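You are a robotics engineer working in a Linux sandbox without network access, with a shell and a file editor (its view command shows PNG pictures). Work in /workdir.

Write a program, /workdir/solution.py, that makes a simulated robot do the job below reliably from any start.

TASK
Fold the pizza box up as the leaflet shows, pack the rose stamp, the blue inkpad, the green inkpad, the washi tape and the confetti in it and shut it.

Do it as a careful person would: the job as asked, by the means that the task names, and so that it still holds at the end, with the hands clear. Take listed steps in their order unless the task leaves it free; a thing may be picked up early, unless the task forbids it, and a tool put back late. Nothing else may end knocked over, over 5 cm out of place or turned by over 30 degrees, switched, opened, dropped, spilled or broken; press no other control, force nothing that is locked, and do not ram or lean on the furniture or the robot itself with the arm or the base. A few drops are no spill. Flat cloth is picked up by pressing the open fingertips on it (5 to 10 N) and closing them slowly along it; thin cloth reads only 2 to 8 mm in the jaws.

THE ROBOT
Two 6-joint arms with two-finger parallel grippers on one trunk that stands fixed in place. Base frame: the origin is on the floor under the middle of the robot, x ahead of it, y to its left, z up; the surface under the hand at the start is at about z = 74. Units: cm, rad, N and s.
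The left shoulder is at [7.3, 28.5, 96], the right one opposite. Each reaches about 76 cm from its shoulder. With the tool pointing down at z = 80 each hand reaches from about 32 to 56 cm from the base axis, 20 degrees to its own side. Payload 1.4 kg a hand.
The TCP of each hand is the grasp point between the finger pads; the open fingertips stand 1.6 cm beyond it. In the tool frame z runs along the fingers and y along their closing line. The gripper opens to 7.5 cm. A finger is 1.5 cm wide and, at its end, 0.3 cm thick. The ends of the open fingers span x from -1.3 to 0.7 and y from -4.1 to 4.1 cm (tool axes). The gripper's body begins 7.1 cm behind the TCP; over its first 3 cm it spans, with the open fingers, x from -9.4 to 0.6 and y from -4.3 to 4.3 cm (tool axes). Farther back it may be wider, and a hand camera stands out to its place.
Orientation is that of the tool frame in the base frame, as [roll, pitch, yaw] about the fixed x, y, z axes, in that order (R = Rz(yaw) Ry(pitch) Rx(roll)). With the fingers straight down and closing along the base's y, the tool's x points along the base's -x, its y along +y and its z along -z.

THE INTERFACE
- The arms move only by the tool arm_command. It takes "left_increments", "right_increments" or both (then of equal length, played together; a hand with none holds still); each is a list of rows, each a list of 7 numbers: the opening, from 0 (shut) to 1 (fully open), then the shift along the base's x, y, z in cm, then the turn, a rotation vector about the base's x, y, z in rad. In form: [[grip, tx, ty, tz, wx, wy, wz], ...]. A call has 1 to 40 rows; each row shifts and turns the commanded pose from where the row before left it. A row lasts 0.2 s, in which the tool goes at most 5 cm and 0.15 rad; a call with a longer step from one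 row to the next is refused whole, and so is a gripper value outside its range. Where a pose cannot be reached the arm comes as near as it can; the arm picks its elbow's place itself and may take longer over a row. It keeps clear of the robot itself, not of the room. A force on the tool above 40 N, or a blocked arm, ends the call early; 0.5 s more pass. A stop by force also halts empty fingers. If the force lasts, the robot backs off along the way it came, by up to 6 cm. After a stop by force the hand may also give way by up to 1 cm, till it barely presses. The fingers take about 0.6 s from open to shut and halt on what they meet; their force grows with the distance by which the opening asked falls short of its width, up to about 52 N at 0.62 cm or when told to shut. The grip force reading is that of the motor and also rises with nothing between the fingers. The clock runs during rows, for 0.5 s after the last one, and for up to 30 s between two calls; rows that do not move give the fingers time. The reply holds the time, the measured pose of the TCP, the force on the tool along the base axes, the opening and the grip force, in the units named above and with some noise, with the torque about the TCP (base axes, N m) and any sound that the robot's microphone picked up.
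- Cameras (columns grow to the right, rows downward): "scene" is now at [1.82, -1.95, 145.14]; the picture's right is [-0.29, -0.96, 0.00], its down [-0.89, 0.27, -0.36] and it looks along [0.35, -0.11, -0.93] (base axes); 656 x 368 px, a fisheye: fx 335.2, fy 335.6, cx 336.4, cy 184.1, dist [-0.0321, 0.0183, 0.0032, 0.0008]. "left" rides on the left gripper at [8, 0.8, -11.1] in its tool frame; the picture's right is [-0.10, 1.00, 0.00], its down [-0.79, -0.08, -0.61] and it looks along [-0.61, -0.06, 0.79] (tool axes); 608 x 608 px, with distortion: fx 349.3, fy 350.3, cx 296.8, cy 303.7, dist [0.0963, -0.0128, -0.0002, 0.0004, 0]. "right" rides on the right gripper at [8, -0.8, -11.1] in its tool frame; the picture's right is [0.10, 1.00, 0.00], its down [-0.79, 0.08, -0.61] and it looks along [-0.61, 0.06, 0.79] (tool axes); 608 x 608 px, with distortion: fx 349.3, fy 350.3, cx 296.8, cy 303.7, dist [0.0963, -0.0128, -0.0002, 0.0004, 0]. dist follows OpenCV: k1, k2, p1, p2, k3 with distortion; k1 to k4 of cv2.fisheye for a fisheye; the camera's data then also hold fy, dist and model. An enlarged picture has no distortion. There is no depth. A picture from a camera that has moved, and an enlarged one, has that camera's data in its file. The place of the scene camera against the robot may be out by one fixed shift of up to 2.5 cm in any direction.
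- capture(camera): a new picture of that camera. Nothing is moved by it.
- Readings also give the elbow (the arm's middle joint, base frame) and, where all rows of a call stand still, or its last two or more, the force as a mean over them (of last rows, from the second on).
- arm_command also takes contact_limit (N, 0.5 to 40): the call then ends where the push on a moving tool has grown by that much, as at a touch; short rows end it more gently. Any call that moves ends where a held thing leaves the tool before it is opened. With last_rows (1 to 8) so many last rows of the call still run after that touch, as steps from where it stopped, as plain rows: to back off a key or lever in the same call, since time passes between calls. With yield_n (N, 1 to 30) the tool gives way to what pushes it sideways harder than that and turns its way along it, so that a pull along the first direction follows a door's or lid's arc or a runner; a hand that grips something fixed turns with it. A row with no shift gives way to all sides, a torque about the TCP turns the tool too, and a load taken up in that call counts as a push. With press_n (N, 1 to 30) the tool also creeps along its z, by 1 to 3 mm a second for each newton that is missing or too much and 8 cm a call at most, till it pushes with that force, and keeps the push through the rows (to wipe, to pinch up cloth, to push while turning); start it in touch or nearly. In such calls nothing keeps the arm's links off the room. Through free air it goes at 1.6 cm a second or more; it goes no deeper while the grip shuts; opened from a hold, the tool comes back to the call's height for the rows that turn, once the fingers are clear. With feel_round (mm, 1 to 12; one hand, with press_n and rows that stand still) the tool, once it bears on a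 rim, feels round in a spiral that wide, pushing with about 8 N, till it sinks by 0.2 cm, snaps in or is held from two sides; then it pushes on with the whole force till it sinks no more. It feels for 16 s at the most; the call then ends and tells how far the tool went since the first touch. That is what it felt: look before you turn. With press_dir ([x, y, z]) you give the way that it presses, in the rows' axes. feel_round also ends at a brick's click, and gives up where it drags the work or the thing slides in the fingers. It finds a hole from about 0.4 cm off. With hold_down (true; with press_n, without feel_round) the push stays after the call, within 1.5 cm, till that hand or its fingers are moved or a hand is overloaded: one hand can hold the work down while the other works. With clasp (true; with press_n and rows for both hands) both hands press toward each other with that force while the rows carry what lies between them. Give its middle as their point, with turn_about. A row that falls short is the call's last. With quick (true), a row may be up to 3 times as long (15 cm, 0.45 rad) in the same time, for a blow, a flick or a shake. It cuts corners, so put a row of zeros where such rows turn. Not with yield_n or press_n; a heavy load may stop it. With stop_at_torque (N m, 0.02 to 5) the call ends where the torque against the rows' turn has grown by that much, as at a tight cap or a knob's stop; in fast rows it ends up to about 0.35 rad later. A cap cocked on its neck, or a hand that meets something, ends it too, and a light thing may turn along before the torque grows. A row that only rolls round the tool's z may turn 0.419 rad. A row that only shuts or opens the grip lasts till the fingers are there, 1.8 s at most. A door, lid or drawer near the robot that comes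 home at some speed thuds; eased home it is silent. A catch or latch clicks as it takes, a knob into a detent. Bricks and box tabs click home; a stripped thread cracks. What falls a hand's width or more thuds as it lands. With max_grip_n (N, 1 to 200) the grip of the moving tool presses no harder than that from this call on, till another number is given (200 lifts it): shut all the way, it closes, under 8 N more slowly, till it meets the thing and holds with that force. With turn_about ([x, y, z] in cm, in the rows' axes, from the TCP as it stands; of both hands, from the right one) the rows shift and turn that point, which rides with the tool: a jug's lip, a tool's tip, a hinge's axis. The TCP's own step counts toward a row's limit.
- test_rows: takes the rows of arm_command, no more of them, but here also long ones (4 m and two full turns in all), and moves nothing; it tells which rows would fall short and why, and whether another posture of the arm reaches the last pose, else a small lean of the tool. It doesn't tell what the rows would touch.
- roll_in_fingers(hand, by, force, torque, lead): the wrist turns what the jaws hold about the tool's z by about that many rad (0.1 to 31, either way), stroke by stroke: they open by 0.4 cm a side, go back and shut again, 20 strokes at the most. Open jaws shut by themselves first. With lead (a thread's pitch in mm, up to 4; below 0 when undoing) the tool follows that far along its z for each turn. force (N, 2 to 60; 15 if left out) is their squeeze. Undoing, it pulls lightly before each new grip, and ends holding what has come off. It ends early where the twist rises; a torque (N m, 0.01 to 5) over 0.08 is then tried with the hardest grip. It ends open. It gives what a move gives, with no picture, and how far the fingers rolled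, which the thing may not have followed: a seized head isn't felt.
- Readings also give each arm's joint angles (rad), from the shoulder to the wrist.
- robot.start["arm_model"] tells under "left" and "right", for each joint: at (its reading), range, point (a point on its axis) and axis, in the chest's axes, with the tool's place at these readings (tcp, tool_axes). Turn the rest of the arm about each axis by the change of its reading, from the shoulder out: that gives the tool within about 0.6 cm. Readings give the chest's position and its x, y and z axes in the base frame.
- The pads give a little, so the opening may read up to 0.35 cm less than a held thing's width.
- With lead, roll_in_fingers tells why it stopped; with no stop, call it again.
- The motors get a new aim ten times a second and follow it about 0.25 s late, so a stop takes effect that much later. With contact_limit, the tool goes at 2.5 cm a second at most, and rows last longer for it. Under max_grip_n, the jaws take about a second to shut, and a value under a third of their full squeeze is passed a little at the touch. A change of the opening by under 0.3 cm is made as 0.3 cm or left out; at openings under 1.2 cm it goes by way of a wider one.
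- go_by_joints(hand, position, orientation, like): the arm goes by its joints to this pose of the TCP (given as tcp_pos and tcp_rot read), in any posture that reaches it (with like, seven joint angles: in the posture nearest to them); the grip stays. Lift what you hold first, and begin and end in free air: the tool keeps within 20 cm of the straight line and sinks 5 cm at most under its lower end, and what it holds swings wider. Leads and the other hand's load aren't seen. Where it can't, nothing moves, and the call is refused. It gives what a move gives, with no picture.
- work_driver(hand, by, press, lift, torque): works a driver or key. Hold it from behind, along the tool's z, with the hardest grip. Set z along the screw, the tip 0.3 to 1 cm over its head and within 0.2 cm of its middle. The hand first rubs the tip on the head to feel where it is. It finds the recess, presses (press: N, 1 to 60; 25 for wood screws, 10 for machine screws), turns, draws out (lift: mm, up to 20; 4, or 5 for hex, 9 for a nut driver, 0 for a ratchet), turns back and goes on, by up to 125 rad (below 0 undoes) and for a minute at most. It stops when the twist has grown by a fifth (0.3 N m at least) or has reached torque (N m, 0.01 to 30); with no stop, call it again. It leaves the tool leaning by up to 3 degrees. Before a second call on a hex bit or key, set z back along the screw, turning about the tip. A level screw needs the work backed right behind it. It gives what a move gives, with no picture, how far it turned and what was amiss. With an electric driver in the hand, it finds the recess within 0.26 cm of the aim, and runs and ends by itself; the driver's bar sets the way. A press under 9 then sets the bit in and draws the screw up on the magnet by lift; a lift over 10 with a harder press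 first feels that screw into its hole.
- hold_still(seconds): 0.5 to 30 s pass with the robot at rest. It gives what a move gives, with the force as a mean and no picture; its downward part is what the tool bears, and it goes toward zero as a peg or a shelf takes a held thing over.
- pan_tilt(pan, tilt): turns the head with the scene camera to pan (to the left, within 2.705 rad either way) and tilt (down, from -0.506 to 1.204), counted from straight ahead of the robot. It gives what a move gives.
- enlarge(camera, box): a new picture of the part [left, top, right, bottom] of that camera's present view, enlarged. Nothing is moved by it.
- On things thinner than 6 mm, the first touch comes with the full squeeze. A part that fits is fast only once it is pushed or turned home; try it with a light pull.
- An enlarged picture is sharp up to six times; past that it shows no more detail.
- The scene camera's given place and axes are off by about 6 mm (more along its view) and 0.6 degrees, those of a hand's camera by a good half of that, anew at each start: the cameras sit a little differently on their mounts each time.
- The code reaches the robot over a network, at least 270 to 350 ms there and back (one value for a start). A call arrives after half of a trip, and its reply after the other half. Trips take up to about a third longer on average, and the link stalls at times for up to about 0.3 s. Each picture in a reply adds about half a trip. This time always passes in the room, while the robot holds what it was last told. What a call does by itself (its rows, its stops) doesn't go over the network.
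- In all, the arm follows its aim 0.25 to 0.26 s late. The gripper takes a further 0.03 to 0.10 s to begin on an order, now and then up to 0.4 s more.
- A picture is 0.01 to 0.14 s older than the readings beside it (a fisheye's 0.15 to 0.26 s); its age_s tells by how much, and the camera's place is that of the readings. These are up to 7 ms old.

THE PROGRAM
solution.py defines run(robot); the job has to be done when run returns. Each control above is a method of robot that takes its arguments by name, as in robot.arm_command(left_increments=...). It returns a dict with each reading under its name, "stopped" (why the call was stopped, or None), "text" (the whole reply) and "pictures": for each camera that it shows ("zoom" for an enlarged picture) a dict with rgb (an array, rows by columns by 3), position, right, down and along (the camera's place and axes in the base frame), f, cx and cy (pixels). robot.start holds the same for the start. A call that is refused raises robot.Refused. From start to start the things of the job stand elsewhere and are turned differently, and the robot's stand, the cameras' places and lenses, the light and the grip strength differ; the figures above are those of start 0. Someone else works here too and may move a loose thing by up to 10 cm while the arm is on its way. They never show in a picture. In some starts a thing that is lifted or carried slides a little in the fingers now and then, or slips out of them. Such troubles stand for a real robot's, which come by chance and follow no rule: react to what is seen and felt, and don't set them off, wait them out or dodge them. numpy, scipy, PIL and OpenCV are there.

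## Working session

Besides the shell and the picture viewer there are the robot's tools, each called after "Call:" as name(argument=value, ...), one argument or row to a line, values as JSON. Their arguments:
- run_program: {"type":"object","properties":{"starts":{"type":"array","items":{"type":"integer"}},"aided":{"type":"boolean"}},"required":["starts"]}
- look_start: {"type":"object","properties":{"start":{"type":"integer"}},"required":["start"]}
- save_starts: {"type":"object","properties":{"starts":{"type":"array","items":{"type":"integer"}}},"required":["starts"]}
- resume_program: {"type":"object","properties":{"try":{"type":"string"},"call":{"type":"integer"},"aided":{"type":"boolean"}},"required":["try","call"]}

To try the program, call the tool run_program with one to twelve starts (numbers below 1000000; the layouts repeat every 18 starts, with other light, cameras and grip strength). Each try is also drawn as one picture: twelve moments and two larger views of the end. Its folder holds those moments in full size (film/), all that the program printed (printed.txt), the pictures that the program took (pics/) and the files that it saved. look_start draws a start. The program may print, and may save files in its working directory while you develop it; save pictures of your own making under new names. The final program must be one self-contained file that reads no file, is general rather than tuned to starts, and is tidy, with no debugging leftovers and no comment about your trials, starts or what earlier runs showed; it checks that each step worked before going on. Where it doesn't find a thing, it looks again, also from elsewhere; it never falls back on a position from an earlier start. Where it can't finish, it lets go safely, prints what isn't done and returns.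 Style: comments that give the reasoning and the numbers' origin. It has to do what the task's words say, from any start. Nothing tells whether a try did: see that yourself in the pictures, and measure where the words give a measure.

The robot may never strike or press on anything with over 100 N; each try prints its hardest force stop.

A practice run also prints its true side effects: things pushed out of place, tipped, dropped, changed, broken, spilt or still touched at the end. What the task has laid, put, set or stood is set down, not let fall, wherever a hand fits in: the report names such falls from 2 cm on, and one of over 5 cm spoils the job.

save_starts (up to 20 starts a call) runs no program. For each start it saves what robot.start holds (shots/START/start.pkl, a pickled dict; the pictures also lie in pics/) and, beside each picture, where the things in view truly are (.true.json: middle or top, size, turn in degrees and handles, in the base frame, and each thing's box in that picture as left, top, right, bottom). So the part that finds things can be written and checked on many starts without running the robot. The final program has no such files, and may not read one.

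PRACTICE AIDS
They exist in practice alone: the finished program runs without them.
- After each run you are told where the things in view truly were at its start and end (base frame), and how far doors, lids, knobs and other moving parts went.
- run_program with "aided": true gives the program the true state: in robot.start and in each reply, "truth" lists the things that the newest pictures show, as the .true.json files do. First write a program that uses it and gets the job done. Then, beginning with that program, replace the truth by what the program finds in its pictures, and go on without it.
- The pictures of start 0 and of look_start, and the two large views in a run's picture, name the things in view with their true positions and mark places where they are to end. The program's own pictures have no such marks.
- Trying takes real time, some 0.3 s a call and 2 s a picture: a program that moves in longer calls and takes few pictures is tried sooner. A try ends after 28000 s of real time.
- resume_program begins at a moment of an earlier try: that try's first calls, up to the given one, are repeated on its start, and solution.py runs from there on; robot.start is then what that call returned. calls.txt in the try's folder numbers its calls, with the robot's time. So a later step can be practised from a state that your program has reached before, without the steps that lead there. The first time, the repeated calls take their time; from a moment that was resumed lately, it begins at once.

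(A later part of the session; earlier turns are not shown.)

Call:
run_program(
  starts=[110,111,112,113,114,115,116,117,118,119,120,127],
)

```text
start 110: the program ran to its end; ended at 1290 s after 662 calls; force stops 0; side effects: none; picture: runs/103_start110/film.png
truly, at the start (base frame, cm): pizza box middle [45.4, 16.0, 74.1], turned 22.0 degrees; rose stamp middle [49.9, -10.5, 75.4], turned -85.0 degrees; pizza box inside top [45.4, 16.2, 74.2], turned 22.0 degrees; blue inkpad middle [57.1, -10.4, 75.3], turned -94.0 degrees; green inkpad middle [57.1, -17.6, 75.3], turned -87.0 degrees; washi tape middle [49.9, -17.6, 75.3], turned -90.0 degrees; confetti middle [42.7, -13.9, 75.4], turned -90.0 degrees; pizza box left side middle [35.5, 12.0, 74.1], turned to -0.0 degrees (shut 90.0, open 0.0); pizza box left back ear middle [31.9, 20.9, 74.1], turned to 0.0 degrees (shut 90.0, open 0.0); pizza box left front ear middle [39.2, 3.0, 74.1], turned to -0.0 degrees (shut 90.0, open 0.0); pizza box back wall middle [41.8, 25.0, 74.1], turned to -0.0 degrees (shut 90.0, open 0.0); pizza box left lid wing middle [29.2, 30.2, 74.1], turned to 0.0 degrees (shut 90.0, open 0.0); pizza box front wall middle [49.1, 7.1, 74.1], turned to -0.0 degrees (shut 90.0, open 0.0); pizza box wall top middle [50.1, 4.4, 74.1], turned to -0.0 degrees (shut 90.0, open 0.0); pizza box lid middle [38.3, 33.5, 74.1], turned to 0.0 degrees (shut 90.0, open 0.0); pizza box inner wall middle [51.2, 1.8, 74.1], turned to -0.0 degrees (shut 90.0, open 0.0)
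truly, at the end (base frame, cm): pizza box middle [38.4, 4.9, 74.1], turned 1.0 degrees; blue inkpad middle [33.8, 3.7, 75.2], turned 2.0 degrees; folded cream t-shirt middle [61.2, -45.5, 77.1], turned -89.0 degrees; folded cream t-shirt middle [61.5, -45.0, 75.0], turned -91.0 degrees
truly, parts that move: pizza box left side turns from 90 (shut) to 0 (open) degrees: -0 at the start, -0 to 140.3 on the way, 89.4 at the end; pizza box left back ear turns from 90 (shut) to 0 (open) degrees: 0 at the start, -8.9 to 168.9 on the way, 89.5 at the end; pizza box left front ear turns from 90 (shut) to 0 (open) degrees: -0 at the start, -8.9 to 166.9 on the way, 89.6 at the end; pizza box back wall turns from 90 (shut) to 0 (open) degrees: -0 at the start, -1.8 to 90.5 on the way, 87.6 at the end; pizza box left lid wing turns from 90 (shut) to 0 (open) degrees: 0 at the start, 0 to 163.4 on the way, 88.5 at the end; pizza box front wall turns from 90 (shut) to 0 (open) degrees: -0 at the start, -3.6 to 90.5 on the way, 89.5 at the end; pizza box wall top turns from 90 (shut) to 0 (open) degrees: -0 at the start, -0.3 to 98.4 on the way, 83.9 at the end; pizza box lid turns from 90 (shut) to 0 (open) degrees: 0 at the start, -0.8 to 92.8 on the way, 92.8 at the end
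trying again: the right hand met no surface where it should have
the box is folded, packed and shut

start 111: the program ran to its end; ended at 1417 s after 733 calls; force stops 0; side effects: none; picture: runs/103_start111/film.png
truly, at the start (base frame, cm): pizza box middle [44.4, 13.5, 74.1], turned 3.0 degrees; rose stamp middle [38.9, -25.3, 75.4], turned 50.0 degrees; blue inkpad middle [33.7, -20.4, 75.3], turned 42.0 degrees; green inkpad middle [38.7, -15.3, 75.3], turned 49.0 degrees; washi tape middle [43.9, -20.3, 75.3], turned 45.0 degrees; confetti middle [46.4, -28.0, 75.4], turned 45.0 degrees; gift goods tray middle [41.3, -22.9, 74.6], turned 45.0 degrees; pizza box left front ear middle [34.3, 3.2, 74.1], turned to -0.0 degrees (shut 90.0, open 0.0); pizza box left side middle [33.7, 12.8, 74.1], turned to -0.0 degrees (shut 90.0, open 0.0); pizza box front wall middle [45.0, 3.8, 74.1], turned to -0.0 degrees (shut 90.0, open 0.0); pizza box wall top middle [45.1, 1.0, 74.1], turned to -0.0 degrees (shut 90.0, open 0.0); pizza box left back ear middle [33.1, 22.4, 74.1], turned to 0.0 degrees (shut 90.0, open 0.0); pizza box inner wall middle [45.3, -1.8, 74.1], turned to -0.0 degrees (shut 90.0, open 0.0); pizza box back wall middle [43.8, 23.1, 74.1], turned to -0.0 degrees (shut 90.0, open 0.0); folded cream t-shirt middle [56.2, -50.5, 77.1], turned -89.0 degrees; pizza box left lid wing middle [33.6, 32.0, 74.1], turned to 0.0 degrees (shut 90.0, open 0.0)
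truly, at the end (base frame, cm): pizza box middle [36.9, 1.1, 74.1], turned -3.0 degrees; folded cream t-shirt middle [56.2, -50.5, 77.1], turned -89.0 degrees; folded cream t-shirt middle [56.5, -50.1, 75.0], turned -91.0 degrees; gift goods tray middle [41.3, -22.9, 74.6], turned 45.0 degrees
truly, parts that move: pizza box left front ear turns from 90 (shut) to 0 (open) degrees: -0 at the start, -10.2 to 166.7 on the way, 89.6 at the end; pizza box left side turns from 90 (shut) to 0 (open) degrees: -0 at the start, -0 to 140.9 on the way, 89.4 at the end; pizza box front wall turns from 90 (shut) to 0 (open) degrees: -0 at the start, -3.8 to 90.5 on the way, 89.5 at the end; pizza box wall top turns from 90 (shut) to 0 (open) degrees: -0 at the start, -0.4 to 96.7 on the way, 84.6 at the end; pizza box left back ear turns from 90 (shut) to 0 (open) degrees: 0 at the start, -10.2 to 167.9 on the way, 89.5 at the end; pizza box inner wall turns from 90 (shut) to 0 (open) degrees: -0 at the start, -0 to 104.8 on the way, 94.6 at the end; pizza box back wall turns from 90 (shut) to 0 (open) degrees: -0 at the start, -1.2 to 90.5 on the way, 87.7 at the end; pizza box left lid wing turns from 90 (shut) to 0 (open) degrees: 0 at the start, 0 to 165.5 on the way, 90.4 at the end
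the box is folded, packed and shut

start 112: the program ran to its end; ended at 1308 s after 666 calls; force stops 0; side effects: none; picture: runs/103_start112/film.png
truly, at the start (base frame, cm): pizza box middle [36.7, 21.1, 74.1], turned 8.0 degrees; rose stamp middle [39.5, -5.6, 75.4], turned -85.0 degrees; pizza box inside top [36.6, 21.2, 74.2], turned 8.0 degrees; blue inkpad middle [46.7, -5.4, 75.3], turned -94.0 degrees; green inkpad middle [46.7, -12.6, 75.3], turned -86.0 degrees; washi tape middle [39.5, -12.7, 75.3], turned -90.0 degrees; confetti middle [32.3, -9.0, 75.4], turned -90.0 degrees; pizza box front wall middle [38.0, 11.5, 74.1], turned to -0.0 degrees (shut 90.0, open 0.0); pizza box wall top middle [38.4, 8.7, 74.1], turned to -0.0 degrees (shut 90.0, open 0.0); pizza box left side middle [26.1, 19.6, 74.1], turned to -0.0 degrees (shut 90.0, open 0.0); pizza box left front ear middle [27.5, 10.0, 74.1], turned to -0.0 degrees (shut 90.0, open 0.0); pizza box inner wall middle [38.8, 5.9, 74.1], turned to -0.0 degrees (shut 90.0, open 0.0); pizza box right side middle [47.3, 22.6, 74.1], turned to -0.0 degrees (shut 90.0, open 0.0); pizza box right front ear middle [48.6, 13.0, 74.1], turned to -0.0 degrees (shut 90.0, open 0.0); pizza box back wall middle [35.3, 30.6, 74.1], turned to -0.0 degrees (shut 90.0, open 0.0); pizza box left back ear middle [24.7, 29.0, 74.1], turned to 0.0 degrees (shut 90.0, open 0.0)
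truly, at the end (base frame, cm): pizza box middle [37.8, 6.3, 74.1], turned -1.0 degrees; rose stamp middle [37.4, 9.5, 75.2], turned 179.0 degrees; pizza box inside top [37.8, 6.5, 74.2], turned -1.0 degrees; washi tape middle [38.1, 3.8, 75.1], turned -59.0 degrees; confetti middle [42.4, 7.6, 75.2], turned 2.0 degrees; folded cream t-shirt middle [51.2, -40.5, 77.1], turned -89.0 degrees; folded cream t-shirt middle [51.5, -40.1, 75.0], turned -91.0 degrees; pizza box left back ear middle [32.6, 13.2, 76.7], turned to 89.4 degrees (shut 90.0, open 0.0); pizza box back wall middle [38.0, 13.5, 76.7], turned to 87.6 degrees (shut 90.0, open 0.0)
truly, parts that move: pizza box front wall turns from 90 (shut) to 0 (open) degrees: -0 at the start, -1.4 to 90.5 on the way, 89.5 at the end; pizza box wall top turns from 90 (shut) to 0 (open) degrees: -0 at the start, -0.4 to 99.1 on the way, 84 at the end; pizza box left side turns from 90 (shut) to 0 (open) degrees: -0 at the start, -0 to 141.1 on the way, 89.3 at the end; pizza box left front ear turns from 90 (shut) to 0 (open) degrees: -0 at the start, -10.7 to 168.1 on the way, 89.6 at the end; pizza box inner wall turns from 90 (shut) to 0 (open) degrees: -0 at the start, -0 to 110.2 on the way, 95.1 at the end; pizza box right side turns from 90 (shut) to 0 (open) degrees: -0 at the start, -0 to 142.6 on the way, 89.6 at the end; pizza box right front ear turns from 90 (shut) to 0 (open) degrees: -0 at the start, -8.9 to 165.5 on the way, 89.6 at the end; pizza box back wall turns from 90 (shut) to 0 (open) degrees: -0 at the start, -1.2 to 90.5 on the way, 87.6 at the end
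the box is folded, packed and shut

start 113: the program ran to its end; ended at 1352 s after 704 calls; force stops 1, the hardest at 40 N; side effects: none; picture: runs/103_start113/film.png
truly, at the start (base frame, cm): pizza box middle [37.0, 19.5, 74.1], turned 3.0 degrees; rose stamp middle [45.7, -8.8, 75.4], turned -82.0 degrees; pizza box inside top [37.0, 19.7, 74.2], turned 3.0 degrees; blue inkpad middle [52.9, -8.3, 75.3], turned -91.0 degrees; green inkpad middle [53.2, -15.5, 75.3], turned -84.0 degrees; washi tape middle [46.0, -15.9, 75.3], turned -87.0 degrees; confetti middle [38.7, -12.6, 75.4], turned -87.0 degrees; pizza box left front ear middle [26.8, 9.2, 74.1], turned to -0.0 degrees (shut 90.0, open 0.0); pizza box front wall middle [37.5, 9.9, 74.1], turned to -0.0 degrees (shut 90.0, open 0.0); pizza box left side middle [26.3, 18.9, 74.1], turned to -0.0 degrees (shut 90.0, open 0.0); pizza box wall top middle [37.7, 7.0, 74.1], turned to -0.0 degrees (shut 90.0, open 0.0); pizza box inner wall middle [37.8, 4.2, 74.1], turned to -0.0 degrees (shut 90.0, open 0.0); pizza box left back ear middle [25.8, 28.5, 74.1], turned to 0.0 degrees (shut 90.0, open 0.0); pizza box back wall middle [36.4, 29.1, 74.1], turned to -0.0 degrees (shut 90.0, open 0.0); pizza box right front ear middle [48.2, 10.4, 74.1], turned to -0.0 degrees (shut 90.0, open 0.0); pizza box right side middle [47.7, 20.1, 74.1], turned to -0.0 degrees (shut 90.0, open 0.0)
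truly, at the end (base frame, cm): pizza box middle [38.7, 4.6, 74.1], turned -4.0 degrees; blue inkpad middle [34.3, 7.6, 75.2], turned -2.0 degrees; folded cream t-shirt middle [56.2, -40.5, 77.1], turned -89.0 degrees; folded cream t-shirt middle [56.5, -40.1, 75.0], turned -91.0 degrees; pizza box left back ear middle [33.8, 11.7, 76.7], turned to 89.5 degrees (shut 90.0, open 0.0)
truly, parts that move: pizza box left front ear turns from 90 (shut) to 0 (open) degrees: -0 at the start, -7 to 167.2 on the way, 89.6 at the end; pizza box front wall turns from 90 (shut) to 0 (open) degrees: -0 at the start, -2.3 to 90.5 on the way, 89.5 at the end; pizza box left side turns from 90 (shut) to 0 (open) degrees: -0 at the start, -0 to 139.4 on the way, 89.5 at the end; pizza box wall top turns from 90 (shut) to 0 (open) degrees: -0 at the start, -0.3 to 98 on the way, 84.2 at the end; pizza box inner wall turns from 90 (shut) to 0 (open) degrees: -0 at the start, -0.1 to 109 on the way, 94.9 at the end; pizza box left back ear turns from 90 (shut) to 0 (open) degrees: 0 at the start, -7 to 168.1 on the way, 89.5 at the end; pizza box back wall turns from 90 (shut) to 0 (open) degrees: -0 at the start, -1.2 to 90.5 on the way, 87.7 at the end; pizza box right front ear turns from 90 (shut) to 0 (open) degrees: -0 at the start, -8.1 to 165 on the way, 89.6 at the end
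trying again: stopped in row 8 (left hand): the force on the tool passed its limit at 40 N (the readings are from after the stop); the commanded pose is now the measured one
trying again: the jaws missed the card
the box is folded, packed and shut

start 114: the program ran to its end; ended at 1441 s after 727 calls; force stops 1, the hardest at 40 N; side effects: none; picture: runs/103_start114/film.png
truly, at the start (base frame, cm): pizza box middle [38.0, 16.1, 74.1], turned 6.0 degrees; rose stamp middle [31.5, -21.0, 75.4], turned -8.0 degrees; pizza box inside top [38.0, 16.2, 74.2], turned 6.0 degrees; blue inkpad middle [32.9, -14.0, 75.3], turned -16.0 degrees; green inkpad middle [39.9, -15.6, 75.3], turned -9.0 degrees; washi tape middle [38.4, -22.6, 75.3], turned -13.0 degrees; confetti middle [33.2, -28.8, 75.4], turned -13.0 degrees; gift goods tray middle [34.8, -21.8, 74.6], turned -13.0 degrees; pizza box left front ear middle [28.4, 5.3, 74.1], turned to -0.0 degrees (shut 90.0, open 0.0); pizza box left side middle [27.3, 15.0, 74.1], turned to -0.0 degrees (shut 90.0, open 0.0); pizza box front wall middle [39.0, 6.5, 74.1], turned to -0.0 degrees (shut 90.0, open 0.0); pizza box wall top middle [39.3, 3.6, 74.1], turned to -0.0 degrees (shut 90.0, open 0.0); pizza box inner wall middle [39.6, 0.8, 74.1], turned to -0.0 degrees (shut 90.0, open 0.0); pizza box left back ear middle [26.4, 24.5, 74.1], turned to 0.0 degrees (shut 90.0, open 0.0); pizza box back wall middle [37.0, 25.7, 74.1], turned to -0.0 degrees (shut 90.0, open 0.0); pizza box right front ear middle [49.6, 7.5, 74.1], turned to -0.0 degrees (shut 90.0, open 0.0)
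truly, at the end (base frame, cm): pizza box middle [37.4, 3.4, 74.1], turned -1.0 degrees; folded cream t-shirt middle [51.2, -50.5, 77.1], turned -89.0 degrees; folded cream t-shirt middle [51.5, -50.1, 75.0], turned -91.0 degrees; gift goods tray middle [34.9, -21.8, 74.6], turned -13.0 degrees
truly, parts that move: pizza box left front ear turns from 90 (shut) to 0 (open) degrees: -0 at the start, -11.7 to 167.4 on the way, 89.6 at the end; pizza box left side turns from 90 (shut) to 0 (open) degrees: -0 at the start, -0 to 141.7 on the way, 89.6 at the end; pizza box front wall turns from 90 (shut) to 0 (open) degrees: -0 at the start, -1.6 to 90.5 on the way, 89.5 at the end; pizza box wall top turns from 90 (shut) to 0 (open) degrees: -0 at the start, -0.4 to 99.7 on the way, 84 at the end; pizza box inner wall turns from 90 (shut) to 0 (open) degrees: -0 at the start, -0 to 109.4 on the way, 95.2 at the end; pizza box left back ear turns from 90 (shut) to 0 (open) degrees: 0 at the start, -11.7 to 167.2 on the way, 89.5 at the end; pizza box back wall turns from 90 (shut) to 0 (open) degrees: -0 at the start, -1.1 to 90.5 on the way, 87.7 at the end; pizza box right front ear turns from 90 (shut) to 0 (open) degrees: -0 at the start, -11.1 to 166.2 on the way, 89.6 at the end
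trying again: stopped in row 6 (right hand): the force on the tool passed its limit at 40 N (the readings are from after the stop); the commanded pose is now the measured one
trying again: the washi tape is no longer where it was
the box is folded, packed and shut

start 115: the program ran to its end; ended at 1602 s after 800 calls; force stops 3, the hardest at 40 N; side effects: none; picture: runs/103_start115/film.png
truly, at the start (base frame, cm): pizza box middle [46.5, 17.4, 74.1], turned 5.0 degrees; rose stamp middle [54.4, -11.2, 75.4], turned -120.0 degrees; pizza box inside top [46.5, 17.5, 74.2], turned 5.0 degrees; blue inkpad middle [60.4, -15.2, 75.3], turned -129.0 degrees; green inkpad middle [56.2, -21.1, 75.3], turned -122.0 degrees; washi tape middle [50.3, -17.0, 75.3], turned -125.0 degrees; confetti middle [46.5, -9.8, 75.4], turned -125.0 degrees; pizza box left front ear middle [36.7, 6.8, 74.1], turned to -0.0 degrees (shut 90.0, open 0.0); pizza box left side middle [35.8, 16.4, 74.1], turned to -0.0 degrees (shut 90.0, open 0.0); pizza box front wall middle [47.4, 7.8, 74.1], turned to -0.0 degrees (shut 90.0, open 0.0); pizza box left back ear middle [35.0, 26.0, 74.1], turned to 0.0 degrees (shut 90.0, open 0.0); pizza box wall top middle [47.6, 4.9, 74.1], turned to -0.0 degrees (shut 90.0, open 0.0); pizza box inner wall middle [47.9, 2.1, 74.1], turned to -0.0 degrees (shut 90.0, open 0.0); pizza box back wall middle [45.6, 27.0, 74.1], turned to -0.0 degrees (shut 90.0, open 0.0); pizza box left lid wing middle [35.1, 35.6, 74.1], turned to 0.0 degrees (shut 90.0, open 0.0); pizza box right front ear middle [58.0, 8.7, 74.1], turned to -0.0 degrees (shut 90.0, open 0.0)
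truly, at the end (base frame, cm): pizza box middle [37.4, 2.2, 74.1], turned -3.0 degrees; rose stamp middle [37.1, 5.3, 75.2], turned -93.0 degrees; blue inkpad middle [33.2, 2.3, 75.2], turned -93.0 degrees
truly, parts that move: pizza box left front ear turns from 90 (shut) to 0 (open) degrees: -0 at the start, -10.7 to 166.1 on the way, 89.6 at the end; pizza box left side turns from 90 (shut) to 0 (open) degrees: -0 at the start, -0 to 141.1 on the way, 89.4 at the end; pizza box front wall turns from 90 (shut) to 0 (open) degrees: -0 at the start, -2.5 to 90.5 on the way, 89.5 at the end; pizza box left back ear turns from 90 (shut) to 0 (open) degrees: 0 at the start, -10.7 to 166.9 on the way, 89.5 at the end; pizza box wall top turns from 90 (shut) to 0 (open) degrees: -0 at the start, -0.4 to 97.4 on the way, 84.1 at the end; pizza box inner wall turns from 90 (shut) to 0 (open) degrees: -0 at the start, -0 to 104.9 on the way, 95 at the end; pizza box back wall turns from 90 (shut) to 0 (open) degrees: -0 at the start, -0.9 to 90.5 on the way, 87.6 at the end; pizza box left lid wing turns from 90 (shut) to 0 (open) degrees: 0 at the start, 0 to 163.9 on the way, 89.9 at the end
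trying again: stopped in row 8 (left hand): the force on the tool passed its limit at 40 N (the readings are from after the stop); the commanded pose is now the measured one
trying again: stopped in row 6 (right hand): the force on the tool passed its limit at 40 N (the readings are from after the stop); the commanded pose is now the measured one
trying again: stopped in row 7 (right hand): the force on the tool passed its limit at 40 N (the readings are from after the stop); the commanded pose is now the measured one
the box is folded, packed and shut

start 116: the program ran to its end; ended at 1322 s after 675 calls; force stops 0; side effects: none; picture: runs/103_start116/film.png
truly, at the start (base frame, cm): pizza box middle [46.4, 29.1, 74.1], turned 5.0 degrees; rose stamp middle [46.9, -9.3, 75.4], turned -179.0 degrees; pizza box inside top [46.4, 29.3, 74.2], turned 5.0 degrees; blue inkpad middle [46.6, -16.5, 75.3], turned 173.0 degrees; green inkpad middle [39.4, -16.1, 75.3], turned 180.0 degrees; washi tape middle [39.8, -8.9, 75.3], turned 176.0 degrees; confetti middle [43.9, -1.9, 75.4], turned 176.0 degrees; pizza box left front ear middle [36.6, 18.5, 74.1], turned to -0.0 degrees (shut 90.0, open 0.0); pizza box inner wall middle [47.8, 13.8, 74.1], turned to -0.0 degrees (shut 90.0, open 0.0); pizza box left side middle [35.8, 28.2, 74.1], turned to -0.0 degrees (shut 90.0, open 0.0); pizza box wall top middle [47.5, 16.6, 74.1], turned to -0.0 degrees (shut 90.0, open 0.0); pizza box front wall middle [47.3, 19.5, 74.1], turned to -0.0 degrees (shut 90.0, open 0.0); gift goods tray middle [43.5, -9.1, 74.6], turned 176.0 degrees; pizza box left back ear middle [34.9, 37.7, 74.1], turned to 0.0 degrees (shut 90.0, open 0.0); pizza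 box right front ear middle [57.9, 20.4, 74.1], turned to -0.0 degrees (shut 90.0, open 0.0); folded cream t-shirt middle [61.2, -35.5, 77.1], turned -89.0 degrees
truly, at the end (base frame, cm): pizza box middle [39.5, 10.2, 74.1], turned -3.0 degrees; rose stamp middle [39.5, 13.2, 75.2], turned -93.0 degrees; pizza box inside top [39.5, 10.3, 74.2], turned -3.0 degrees; green inkpad middle [40.3, 8.0, 75.2], turned 88.0 degrees; washi tape middle [44.0, 10.6, 75.1], turned -156.0 degrees; confetti middle [35.8, 7.4, 75.2], turned 173.0 degrees; pizza box left back ear middle [34.5, 17.2, 76.7], turned to 89.5 degrees (shut 90.0, open 0.0); pizza box back wall middle [39.9, 17.3, 76.7], turned to 87.7 degrees (shut 90.0, open 0.0); folded cream t-shirt middle [61.2, -35.5, 77.1], turned -89.0 degrees; pizza box right back ear middle [45.2, 16.7, 76.7], turned to 89.6 degrees (shut 90.0, open 0.0)
truly, parts that move: pizza box left front ear turns from 90 (shut) to 0 (open) degrees: -0 at the start, -8.3 to 166.5 on the way, 89.6 at the end; pizza box inner wall turns from 90 (shut) to 0 (open) degrees: -0 at the start, -0.1 to 110.9 on the way, 95.1 at the end; pizza box left side turns from 90 (shut) to 0 (open) degrees: -0 at the start, -0 to 140 on the way, 89.6 at the end; pizza box wall top turns from 90 (shut) to 0 (open) degrees: -0 at the start, -0.3 to 99 on the way, 84.1 at the end; pizza box front wall turns from 90 (shut) to 0 (open) degrees: -0 at the start, -2 to 90.5 on the way, 89.5 at the end; pizza box left back ear turns from 90 (shut) to 0 (open) degrees: 0 at the start, -8.3 to 167.2 on the way, 89.5 at the end; pizza box right front ear turns from 90 (shut) to 0 (open) degrees: -0 at the start, -7 to 163.8 on the way, 89.6 at the end; pizza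 box left lid wing turns from 90 (shut) to 0 (open) degrees: 0 at the start, 0 to 162.2 on the way, 88 at the end
the box is folded, packed and shut

start 117: the program ran to its end; ended at 1412 s after 727 calls; force stops 1, the hardest at 40 N; side effects: none; picture: runs/103_start117/film.png
truly, at the start (base frame, cm): pizza box middle [39.2, 20.8, 74.1], turned -5.0 degrees; rose stamp middle [40.3, -10.1, 75.4], turned 1.0 degrees; pizza box inside top [39.2, 20.9, 74.2], turned -5.0 degrees; blue inkpad middle [40.6, -2.9, 75.3], turned -7.0 degrees; green inkpad middle [47.7, -3.3, 75.3], turned 0.0 degrees; washi tape middle [47.4, -10.5, 75.3], turned -4.0 degrees; confetti middle [43.3, -17.5, 75.4], turned -4.0 degrees; pizza box left front ear middle [27.8, 12.0, 74.1], turned to -0.0 degrees (shut 90.0, open 0.0); pizza box front wall middle [38.4, 11.2, 74.1], turned to -0.0 degrees (shut 90.0, open 0.0); pizza box left side middle [28.5, 21.6, 74.1], turned to -0.0 degrees (shut 90.0, open 0.0); pizza box wall top middle [38.2, 8.3, 74.1], turned to -0.0 degrees (shut 90.0, open 0.0); pizza box inner wall middle [38.0, 5.5, 74.1], turned to -0.0 degrees (shut 90.0, open 0.0); gift goods tray middle [43.7, -10.3, 74.6], turned -4.0 degrees; pizza box left back ear middle [29.3, 31.2, 74.1], turned to 0.0 degrees (shut 90.0, open 0.0); pizza box right front ear middle [49.1, 10.2, 74.1], turned to -0.0 degrees (shut 90.0, open 0.0); pizza box back wall middle [40.0, 30.4, 74.1], turned to -0.0 degrees (shut 90.0, open 0.0)
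truly, at the end (base frame, cm): pizza box middle [39.1, 9.6, 74.1], turned -5.0 degrees; rose stamp middle [38.9, 13.4, 75.2], turned -95.0 degrees; pizza box inside top [39.1, 9.7, 74.2], turned -5.0 degrees; blue inkpad middle [34.6, 12.8, 75.2], turned 85.0 degrees; green inkpad middle [34.1, 7.4, 75.2], turned -95.0 degrees; washi tape middle [39.5, 7.2, 75.1], turned 49.0 degrees; pizza box left back ear middle [34.4, 16.8, 76.7], turned to 89.5 degrees (shut 90.0, open 0.0); folded cream t-shirt middle [56.2, -40.5, 77.1], turned -89.0 degrees; pizza box back wall middle [39.8, 16.7, 76.7], turned to 87.7 degrees (shut 90.0, open 0.0); folded cream t-shirt middle [56.5, -40.0, 75.0], turned -91.0 degrees; pizza box left lid wing middle [31.4, 10.7, 77.0], turned to 88.5 degrees (shut 90.0, open 0.0)
truly, parts that move: pizza box left front ear turns from 90 (shut) to 0 (open) degrees: -0 at the start, -10.3 to 166.5 on the way, 89.6 at the end; pizza box front wall turns from 90 (shut) to 0 (open) degrees: -0 at the start, -2.6 to 90.5 on the way, 89.5 at the end; pizza box left side turns from 90 (shut) to 0 (open) degrees: -0 at the start, -0 to 141 on the way, 89.7 at the end; pizza box wall top turns from 90 (shut) to 0 (open) degrees: -0 at the start, -0.3 to 98.3 on the way, 83.8 at the end; pizza box inner wall turns from 90 (shut) to 0 (open) degrees: -0 at the start, -0.1 to 110.3 on the way, 95.3 at the end; pizza box left back ear turns from 90 (shut) to 0 (open) degrees: 0 at the start, -10.3 to 166.9 on the way, 89.5 at the end; pizza box right front ear turns from 90 (shut) to 0 (open) degrees: -0 at the start, -8.8 to 164 on the way, 89.6 at the end; pizza box back wall turns from 90 (shut) to 0 (open) degrees: -0 at the start, -1.3 to 90.5 on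 the way, 87.7 at the end
trying again: stopped in row 8 (left hand): the force on the tool passed its limit at 40 N (the readings are from after the stop); the commanded pose is now the measured one
the box is folded, packed and shut

start 118: the program ran to its end; ended at 1543 s after 846 calls; force stops 0; side effects: none; picture: runs/103_start118/film.png
truly, at the start (base frame, cm): pizza box middle [42.7, 29.2, 74.1], turned 10.0 degrees; rose stamp middle [39.7, -5.5, 75.4], turned 89.0 degrees; pizza box inside top [42.7, 29.3, 74.2], turned 10.0 degrees; blue inkpad middle [32.5, -4.9, 75.3], turned 81.0 degrees; green inkpad middle [33.2, 2.2, 75.3], turned 88.0 degrees; washi tape middle [40.4, 1.6, 75.3], turned 84.0 degrees; confetti middle [47.2, -2.8, 75.4], turned 84.0 degrees; gift goods tray middle [40.0, -2.1, 74.6], turned 84.0 degrees; pizza box left front ear middle [34.0, 17.7, 74.1], turned to -0.0 degrees (shut 90.0, open 0.0); pizza box left side middle [32.2, 27.3, 74.1], turned to -0.0 degrees (shut 90.0, open 0.0); pizza box front wall middle [44.5, 19.7, 74.1], turned to -0.0 degrees (shut 90.0, open 0.0); pizza box wall top middle [45.0, 16.9, 74.1], turned to -0.0 degrees (shut 90.0, open 0.0); pizza box inner wall middle [45.5, 14.1, 74.1], turned to -0.0 degrees (shut 90.0, open 0.0); pizza box left back ear middle [30.5, 36.7, 74.1], turned to 0.0 degrees (shut 90.0, open 0.0); pizza box back wall middle [41.0, 38.7, 74.1], turned to -0.0 degrees (shut 90.0, open 0.0); pizza box right front ear middle [55.0, 21.6, 74.1], turned to -0.0 degrees (shut 90.0, open 0.0)
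truly, at the end (base frame, cm): pizza box middle [38.3, 13.6, 74.1], turned -3.0 degrees; rose stamp middle [38.1, 17.0, 75.2], turned 87.0 degrees; pizza box inside top [38.3, 13.8, 74.2], turned -3.0 degrees; washi tape middle [38.8, 11.0, 75.1], turned -74.0 degrees; confetti middle [43.1, 14.7, 75.2], turned 112.0 degrees; pizza box left back ear middle [33.4, 20.7, 76.7], turned to 89.5 degrees (shut 90.0, open 0.0); pizza box back wall middle [38.7, 20.8, 76.7], turned to 87.8 degrees (shut 90.0, open 0.0); folded cream t-shirt middle [56.2, -35.5, 77.1], turned -89.0 degrees; pizza box left lid wing middle [30.6, 14.4, 77.0], turned to 89.2 degrees (shut 90.0, open 0.0); pizza box right back ear middle [44.0, 20.1, 76.7], turned to 89.7 degrees (shut 90.0, open 0.0); folded cream t-shirt middle [56.5, -35.1, 75.0], turned -91.0 degrees; pizza box left side middle [30.2, 14.1, 76.7], turned to 89.8 degrees (shut 90.0, open 0.0); pizza box lid middle [38.4, 14.3, 79.0], turned to 94.8 degrees (shut 90.0, open 0.0)
truly, parts that move: pizza box left front ear turns from 90 (shut) to 0 (open) degrees: -0 at the start, -9.8 to 167.6 on the way, 89.6 at the end; pizza box left side turns from 90 (shut) to 0 (open) degrees: -0 at the start, -0 to 140.7 on the way, 89.8 at the end; pizza box front wall turns from 90 (shut) to 0 (open) degrees: -0 at the start, -1.7 to 90.5 on the way, 89.5 at the end; pizza box wall top turns from 90 (shut) to 0 (open) degrees: -0 at the start, -0.5 to 97.6 on the way, 83.9 at the end; pizza box inner wall turns from 90 (shut) to 0 (open) degrees: -0 at the start, -0.6 to 109.2 on the way, 95.3 at the end; pizza box left back ear turns from 90 (shut) to 0 (open) degrees: 0 at the start, -9.8 to 167 on the way, 89.5 at the end; pizza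 box back wall turns from 90 (shut) to 0 (open) degrees: -0 at the start, -1.2 to 90.5 on the way, 87.8 at the end; pizza box right front ear turns from 90 (shut) to 0 (open) degrees: -0 at the start, -8.3 to 164.8 on the way, 89.6 at the end
the box is folded, packed and shut

start 119: the program ran to its end; ended at 2029 s after 1089 calls; force stops 0; side effects: none; picture: runs/103_start119/film.png
truly, at the start (base frame, cm): pizza box middle [33.0, 9.3, 74.1], turned -5.0 degrees; rose stamp middle [34.0, -28.1, 75.4], turned 88.0 degrees; pizza box inside top [33.0, 9.4, 74.2], turned -5.0 degrees; blue inkpad middle [26.8, -27.4, 75.3], turned 79.0 degrees; green inkpad middle [27.7, -20.3, 75.3], turned 86.0 degrees; washi tape middle [34.9, -21.1, 75.3], turned 83.0 degrees; confetti middle [41.6, -25.7, 75.4], turned 83.0 degrees; pizza box wall top middle [31.8, -3.2, 74.1], turned to -0.0 degrees (shut 90.0, open 0.0); pizza box front wall middle [32.1, -0.4, 74.1], turned to -0.0 degrees (shut 90.0, open 0.0); pizza box left front ear middle [21.4, 0.6, 74.1], turned to -0.0 degrees (shut 90.0, open 0.0); pizza box inner wall middle [31.5, -6.0, 74.1], turned to -0.0 degrees (shut 90.0, open 0.0); pizza box left side middle [22.3, 10.3, 74.1], turned to -0.0 degrees (shut 90.0, open 0.0); pizza box right front ear middle [42.7, -1.4, 74.1], turned to -0.0 degrees (shut 90.0, open 0.0); gift goods tray middle [34.4, -24.8, 74.6], turned 83.0 degrees; pizza box right side middle [43.6, 8.2, 74.1], turned to -0.0 degrees (shut 90.0, open 0.0); pizza box back wall middle [33.9, 18.9, 74.1], turned to -0.0 degrees (shut 90.0, open 0.0)
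truly, at the end (base frame, cm): pizza box middle [41.3, 15.1, 74.1], turned -82.0 degrees; rose stamp middle [44.7, 15.4, 75.2], turned 8.0 degrees; pizza box inside top [41.4, 15.1, 74.2], turned -82.0 degrees; blue inkpad middle [43.7, 20.0, 75.2], turned 100.0 degrees; green inkpad middle [38.1, 19.0, 75.2], turned -80.0 degrees; washi tape middle [39.6, 12.9, 75.1], turned 150.0 degrees; confetti middle [44.0, 9.5, 75.2], turned -56.0 degrees; folded cream t-shirt middle [51.2, -50.5, 77.1], turned -89.0 degrees; folded cream t-shirt middle [51.5, -50.1, 75.0], turned -91.0 degrees; gift goods tray middle [34.4, -24.8, 74.6], turned 83.0 degrees; pizza box left side middle [40.2, 23.2, 76.7], turned to 88.9 degrees (shut 90.0, open 0.0); pizza box left front ear middle [33.8, 19.4, 76.7], turned to 89.6 degrees (shut 90.0, open 0.0); pizza box left lid wing middle [52.7, 25.0, 83.7], turned to 73.5 degrees (shut 90.0, open 0.0); pizza box wall top middle [34.5, 14.2, 79.3], turned to 83.8 degrees (shut 90.0, open 0.0); pizza box front wall middle [34.2, 14.1, 76.7], turned to 89.5 degrees (shut 90.0, open 0.0); pizza box inner wall middle [34.9, 14.2, 76.8], turned to 95.4 degrees (shut 90.0, open 0.0)
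truly, parts that move: pizza box wall top turns from 90 (shut) to 0 (open) degrees: -0 at the start, -0.3 to 94.4 on the way, 83.8 at the end; pizza box front wall turns from 90 (shut) to 0 (open) degrees: -0 at the start, -1.7 to 90.5 on the way, 89.5 at the end; pizza box left front ear turns from 90 (shut) to 0 (open) degrees: -0 at the start, -12.2 to 167.7 on the way, 89.6 at the end; pizza box inner wall turns from 90 (shut) to 0 (open) degrees: -0 at the start, -0.1 to 109.8 on the way, 95.4 at the end; pizza box left side turns from 90 (shut) to 0 (open) degrees: -0 at the start, -0 to 141.9 on the way, 88.9 at the end; pizza box right front ear turns from 90 (shut) to 0 (open) degrees: -0 at the start, -10.9 to 166.4 on the way, 89.6 at the end; pizza box right side turns from 90 (shut) to 0 (open) degrees: -0 at the start, -0 to 141.6 on the way, 88.9 at the end; pizza box back wall turns from 90 (shut) to 0 (open) degrees: -0 at the start, -1.3 to 90.5 on the way, 28.8 at the end
trying again: the left hand doesn't see the box where it should be
trying again: a pose is out of reach
trying again: the right hand doesn't see the box where it should be
trying again: the jaws missed the card
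trying again: the jaws missed the card
trying again: the jaws missed the card
trying again: the right hand can't reach [34.9  9.8 81.6]
trying again: the jaws missed the card
trying again: the jaws missed the card
trying again: the jaws missed the card
trying again: the jaws missed the card
trying again: a pose is out of reach
trying again: the jaws missed the card
trying again: the jaws missed the card
trying again: the jaws missed the card
trying again: the jaws missed the card
the trouble keeps coming back; not done: shutting the lid

start 120: the program ran to its end; ended at 1379 s after 706 calls; force stops 1, the hardest at 40 N; side effects: none; picture: runs/103_start120/film.png
truly, at the start (base frame, cm): pizza box middle [31.8, 14.5, 74.1], turned -19.0 degrees; rose stamp middle [44.3, -18.0, 75.4], turned -176.0 degrees; pizza box inside top [31.9, 14.6, 74.2], turned -19.0 degrees; blue inkpad middle [44.3, -25.2, 75.3], turned 175.0 degrees; green inkpad middle [37.1, -25.1, 75.3], turned -178.0 degrees; washi tape middle [37.2, -17.9, 75.3], turned 179.0 degrees; confetti middle [41.1, -10.8, 75.4], turned 179.0 degrees; pizza box wall top middle [27.8, 2.6, 74.1], turned to -0.0 degrees (shut 90.0, open 0.0); pizza box front wall middle [28.7, 5.3, 74.1], turned to -0.0 degrees (shut 90.0, open 0.0); pizza box inner wall middle [26.9, -0.1, 74.1], turned to -0.0 degrees (shut 90.0, open 0.0); pizza box left front ear middle [18.6, 8.7, 74.1], turned to -0.0 degrees (shut 90.0, open 0.0); gift goods tray middle [40.9, -18.0, 74.6], turned 179.0 degrees; pizza box right front ear middle [38.8, 1.8, 74.1], turned to -0.0 degrees (shut 90.0, open 0.0); pizza box left side middle [21.7, 17.9, 74.1], turned to -0.0 degrees (shut 90.0, open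 0.0); pizza box right side middle [42.0, 11.0, 74.1], turned to -0.0 degrees (shut 90.0, open 0.0); folded cream t-shirt middle [51.2, -45.5, 77.1], turned -89.0 degrees
truly, at the end (base frame, cm): pizza box middle [38.9, 5.4, 74.1], turned -2.0 degrees; folded cream t-shirt middle [51.2, -45.5, 77.1], turned -89.0 degrees; folded cream t-shirt middle [51.5, -45.1, 75.0], turned -91.0 degrees; gift goods tray middle [40.9, -18.0, 74.6], turned 178.0 degrees; pizza box left back ear middle [33.9, 12.4, 76.7], turned to 89.5 degrees (shut 90.0, open 0.0)
truly, parts that move: pizza box wall top turns from 90 (shut) to 0 (open) degrees: -0 at the start, -0.4 to 97.3 on the way, 84 at the end; pizza box front wall turns from 90 (shut) to 0 (open) degrees: -0 at the start, -3 to 90.5 on the way, 89.5 at the end; pizza box inner wall turns from 90 (shut) to 0 (open) degrees: -0 at the start, -0 to 107.8 on the way, 95.1 at the end; pizza box left front ear turns from 90 (shut) to 0 (open) degrees: -0 at the start, -10.3 to 166.7 on the way, 89.6 at the end; pizza box right front ear turns from 90 (shut) to 0 (open) degrees: -0 at the start, -9.5 to 165.7 on the way, 89.6 at the end; pizza box left side turns from 90 (shut) to 0 (open) degrees: -0 at the start, -0 to 141 on the way, 89.6 at the end; pizza box right side turns from 90 (shut) to 0 (open) degrees: -0 at the start, -0 to 142.4 on the way, 89.3 at the end; pizza box left lid wing turns from 90 (shut) to 0 (open) degrees: 0 at the start, 0 to 165.3 on the way, 90.1 at the end
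trying again: stopped in row 9 (left hand): the force on the tool passed its limit at 40 N (the readings are from after the stop); the commanded pose is now the measured one
the box is folded, packed and shut

start 127: the program ran to its end; ended at 1328 s after 714 calls; force stops 2, the hardest at 40 N; side effects: none; picture: runs/103_start127/film.png
truly, at the start (base frame, cm): pizza box middle [47.9, 20.4, 74.1], turned -9.0 degrees; rose stamp middle [43.2, -22.5, 75.4], turned 89.0 degrees; pizza box inside top [47.9, 20.5, 74.2], turned -9.0 degrees; blue inkpad middle [36.1, -21.9, 75.3], turned 80.0 degrees; green inkpad middle [36.8, -14.7, 75.3], turned 87.0 degrees; washi tape middle [44.0, -15.4, 75.3], turned 84.0 degrees; confetti middle [50.8, -19.9, 75.4], turned 84.0 degrees; pizza box left front ear middle [35.8, 12.5, 74.1], turned to -0.0 degrees (shut 90.0, open 0.0); pizza box inner wall middle [45.4, 5.3, 74.1], turned to -0.0 degrees (shut 90.0, open 0.0); pizza box wall top middle [45.9, 8.0, 74.1], turned to -0.0 degrees (shut 90.0, open 0.0); pizza box front wall middle [46.3, 10.9, 74.1], turned to -0.0 degrees (shut 90.0, open 0.0); pizza box left side middle [37.3, 22.1, 74.1], turned to -0.0 degrees (shut 90.0, open 0.0); gift goods tray middle [43.6, -19.1, 74.6], turned 84.0 degrees; pizza box left back ear middle [38.8, 31.6, 74.1], turned to 0.0 degrees (shut 90.0, open 0.0); pizza box right front ear middle [56.9, 9.1, 74.1], turned to -0.0 degrees (shut 90.0, open 0.0); pizza box back wall middle [49.4, 29.9, 74.1], turned to -0.0 degrees (shut 90.0, open 0.0)
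truly, at the end (base frame, cm): pizza box middle [38.8, 4.6, 74.1], turned -1.0 degrees; folded cream t-shirt middle [61.2, -45.5, 77.1], turned -89.0 degrees
truly, parts that move: pizza box left front ear turns from 90 (shut) to 0 (open) degrees: -0 at the start, -8.8 to 166.7 on the way, 89.6 at the end; pizza box inner wall turns from 90 (shut) to 0 (open) degrees: -0 at the start, -0.1 to 107.4 on the way, 95.2 at the end; pizza box wall top turns from 90 (shut) to 0 (open) degrees: -0 at the start, -0.3 to 98.6 on the way, 84 at the end; pizza box front wall turns from 90 (shut) to 0 (open) degrees: -0 at the start, -2.5 to 90.5 on the way, 89.5 at the end; pizza box left side turns from 90 (shut) to 0 (open) degrees: -0 at the start, -0 to 140.3 on the way, 89.8 at the end; pizza box left back ear turns from 90 (shut) to 0 (open) degrees: 0 at the start, -8.8 to 166.5 on the way, 89.5 at the end; pizza box right front ear turns from 90 (shut) to 0 (open) degrees: -0 at the start, -7.5 to 163.1 on the way, 89.6 at the end; pizza box back wall turns from 90 (shut) to 0 (open) degrees: -0 at the start, -1.3 to 90.5 on the way, 87.7 at the end
trying again: stopped in row 8 (left hand): the force on the tool passed its limit at 40 N (the readings are from after the stop); the commanded pose is now the measured one
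trying again: stopped in row 8 (left hand): the force on the tool passed its limit at 40 N (the readings are from after the stop); the commanded pose is now the measured one
the box is folded, packed and shut
```

View /workdir/runs/103_start119/film.png

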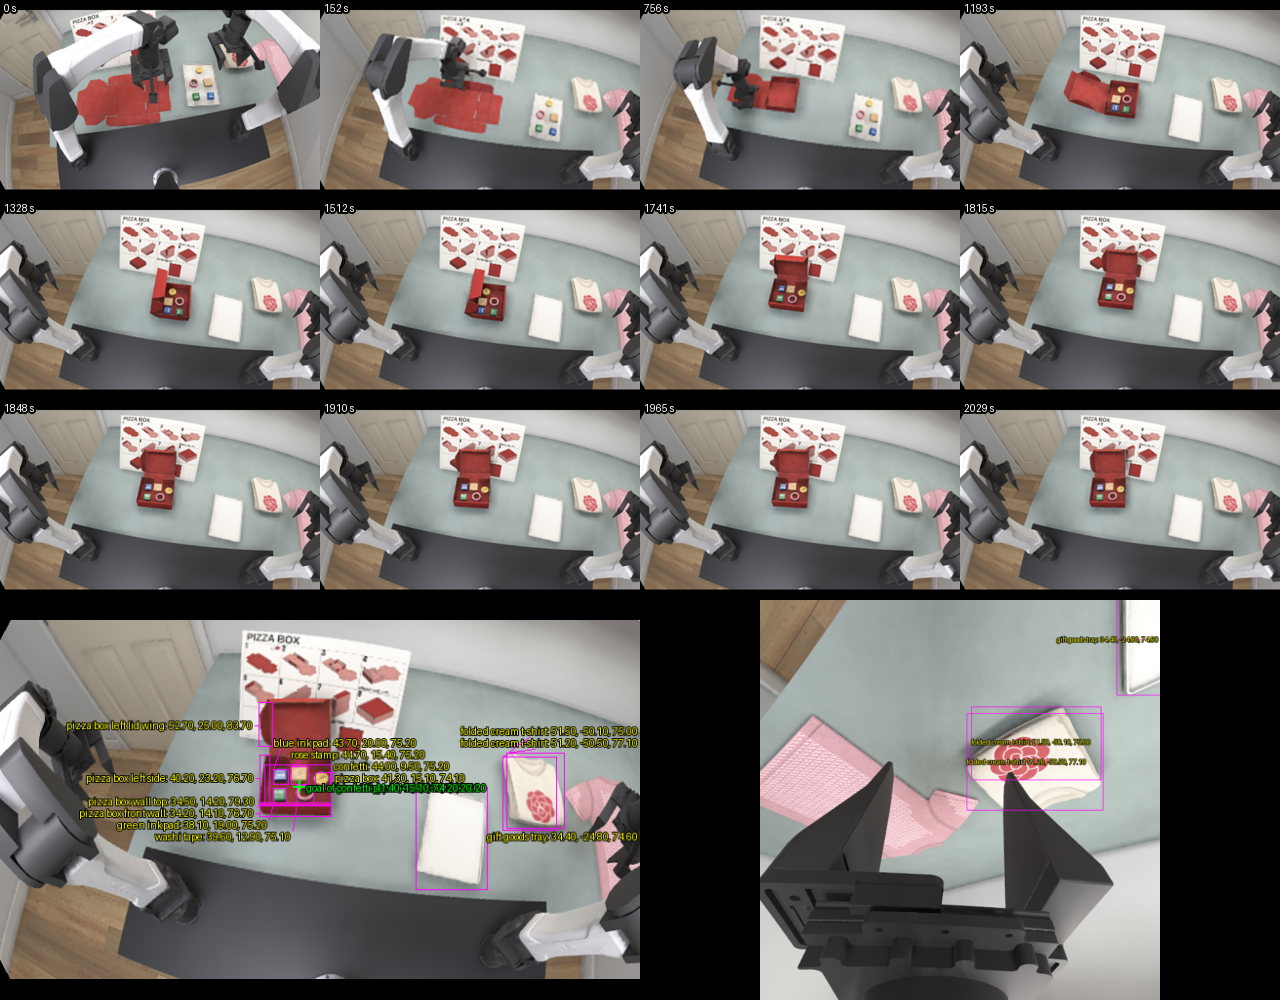

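```bash
cd /workdir; ls runs/103_start119/film; ls runs/103_start119/pics | wc -l; ls runs/103_start119/pics | grep png | tail -120 | tr '\n' ' '; sed -n 1,5p runs/103_start119/calls.txt
```

```text
00_0s.png
01_152s.png
02_756s.png
03_1193s.png
04_1328s.png
05_1512s.png
06_1741s.png
07_1815s.png
08_1848s.png
09_1910s.png
10_1965s.png
11_2029s.png
592
677_right.png 685_zoom.png 687_right.png 688_right.png 690_right.png 691_right.png 700_zoom.png 702_right.png 703_right.png 711_zoom.png 713_right.png 714_right.png 722_zoom.png 725_zoom.png 726_zoom.png 727_zoom.png 728_zoom.png 729_zoom.png 730_zoom.png 734_scene.png 735_zoom.png 736_scene.png 737_zoom.png 738_scene.png 739_zoom.png 740_scene.png 741_zoom.png 742_scene.png 743_zoom.png 744_scene.png 745_zoom.png 746_scene.png 747_scene.png 749_zoom.png 750_scene.png 751_zoom.png 753_right.png 769_right.png 771_right.png 779_zoom.png 781_right.png 782_right.png 790_zoom.png 791_zoom.png 793_zoom.png 794_zoom.png 795_zoom.png 796_zoom.png 797_scene.png 799_zoom.png 800_scene.png 801_zoom.png 803_left.png 810_zoom.png 812_right.png 828_right.png 830_right.png 838_zoom.png 841_right.png 842_right.png 850_zoom.png 851_zoom.png 852_zoom.png 853_zoom.png 854_zoom.png 855_zoom.png 856_scene.png 858_zoom.png 859_scene.png 860_zoom.png 862_right.png 878_right.png 880_right.png 888_zoom.png 890_right.png 891_right.png 899_zoom.png 900_zoom.png 901_zoom.png 902_zoom.png 903_zoom.png 904_zoom.png 905_scene.png 907_zoom.png 908_scene.png 909_zoom.png 911_left.png 918_scene.png 919_zoom.png 920_scene.png 922_right.png 931_zoom.png 932_zoom.png 933_zoom.png 934_zoom.png 935_zoom.png 936_zoom.png 937_scene.png 939_zoom.png 940_scene.png 941_zoom.png 943_left.png 945_left.png 947_left.png 954_zoom.png 956_right.png 959_right.png 969_right.png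 974_zoom.png 979_scene.png 980_zoom.png 983_scene.png 984_zoom.png 985_scene.png 986_scene.png 987_zoom.png 989_left.png 991_left.png 998_zoom.png 999_scene.png 1 4.0 s arm_command
2 5.5 s pan_tilt
3 6.8 s hold_still
4 7.2 s capture
5 8.1 s enlarge
```

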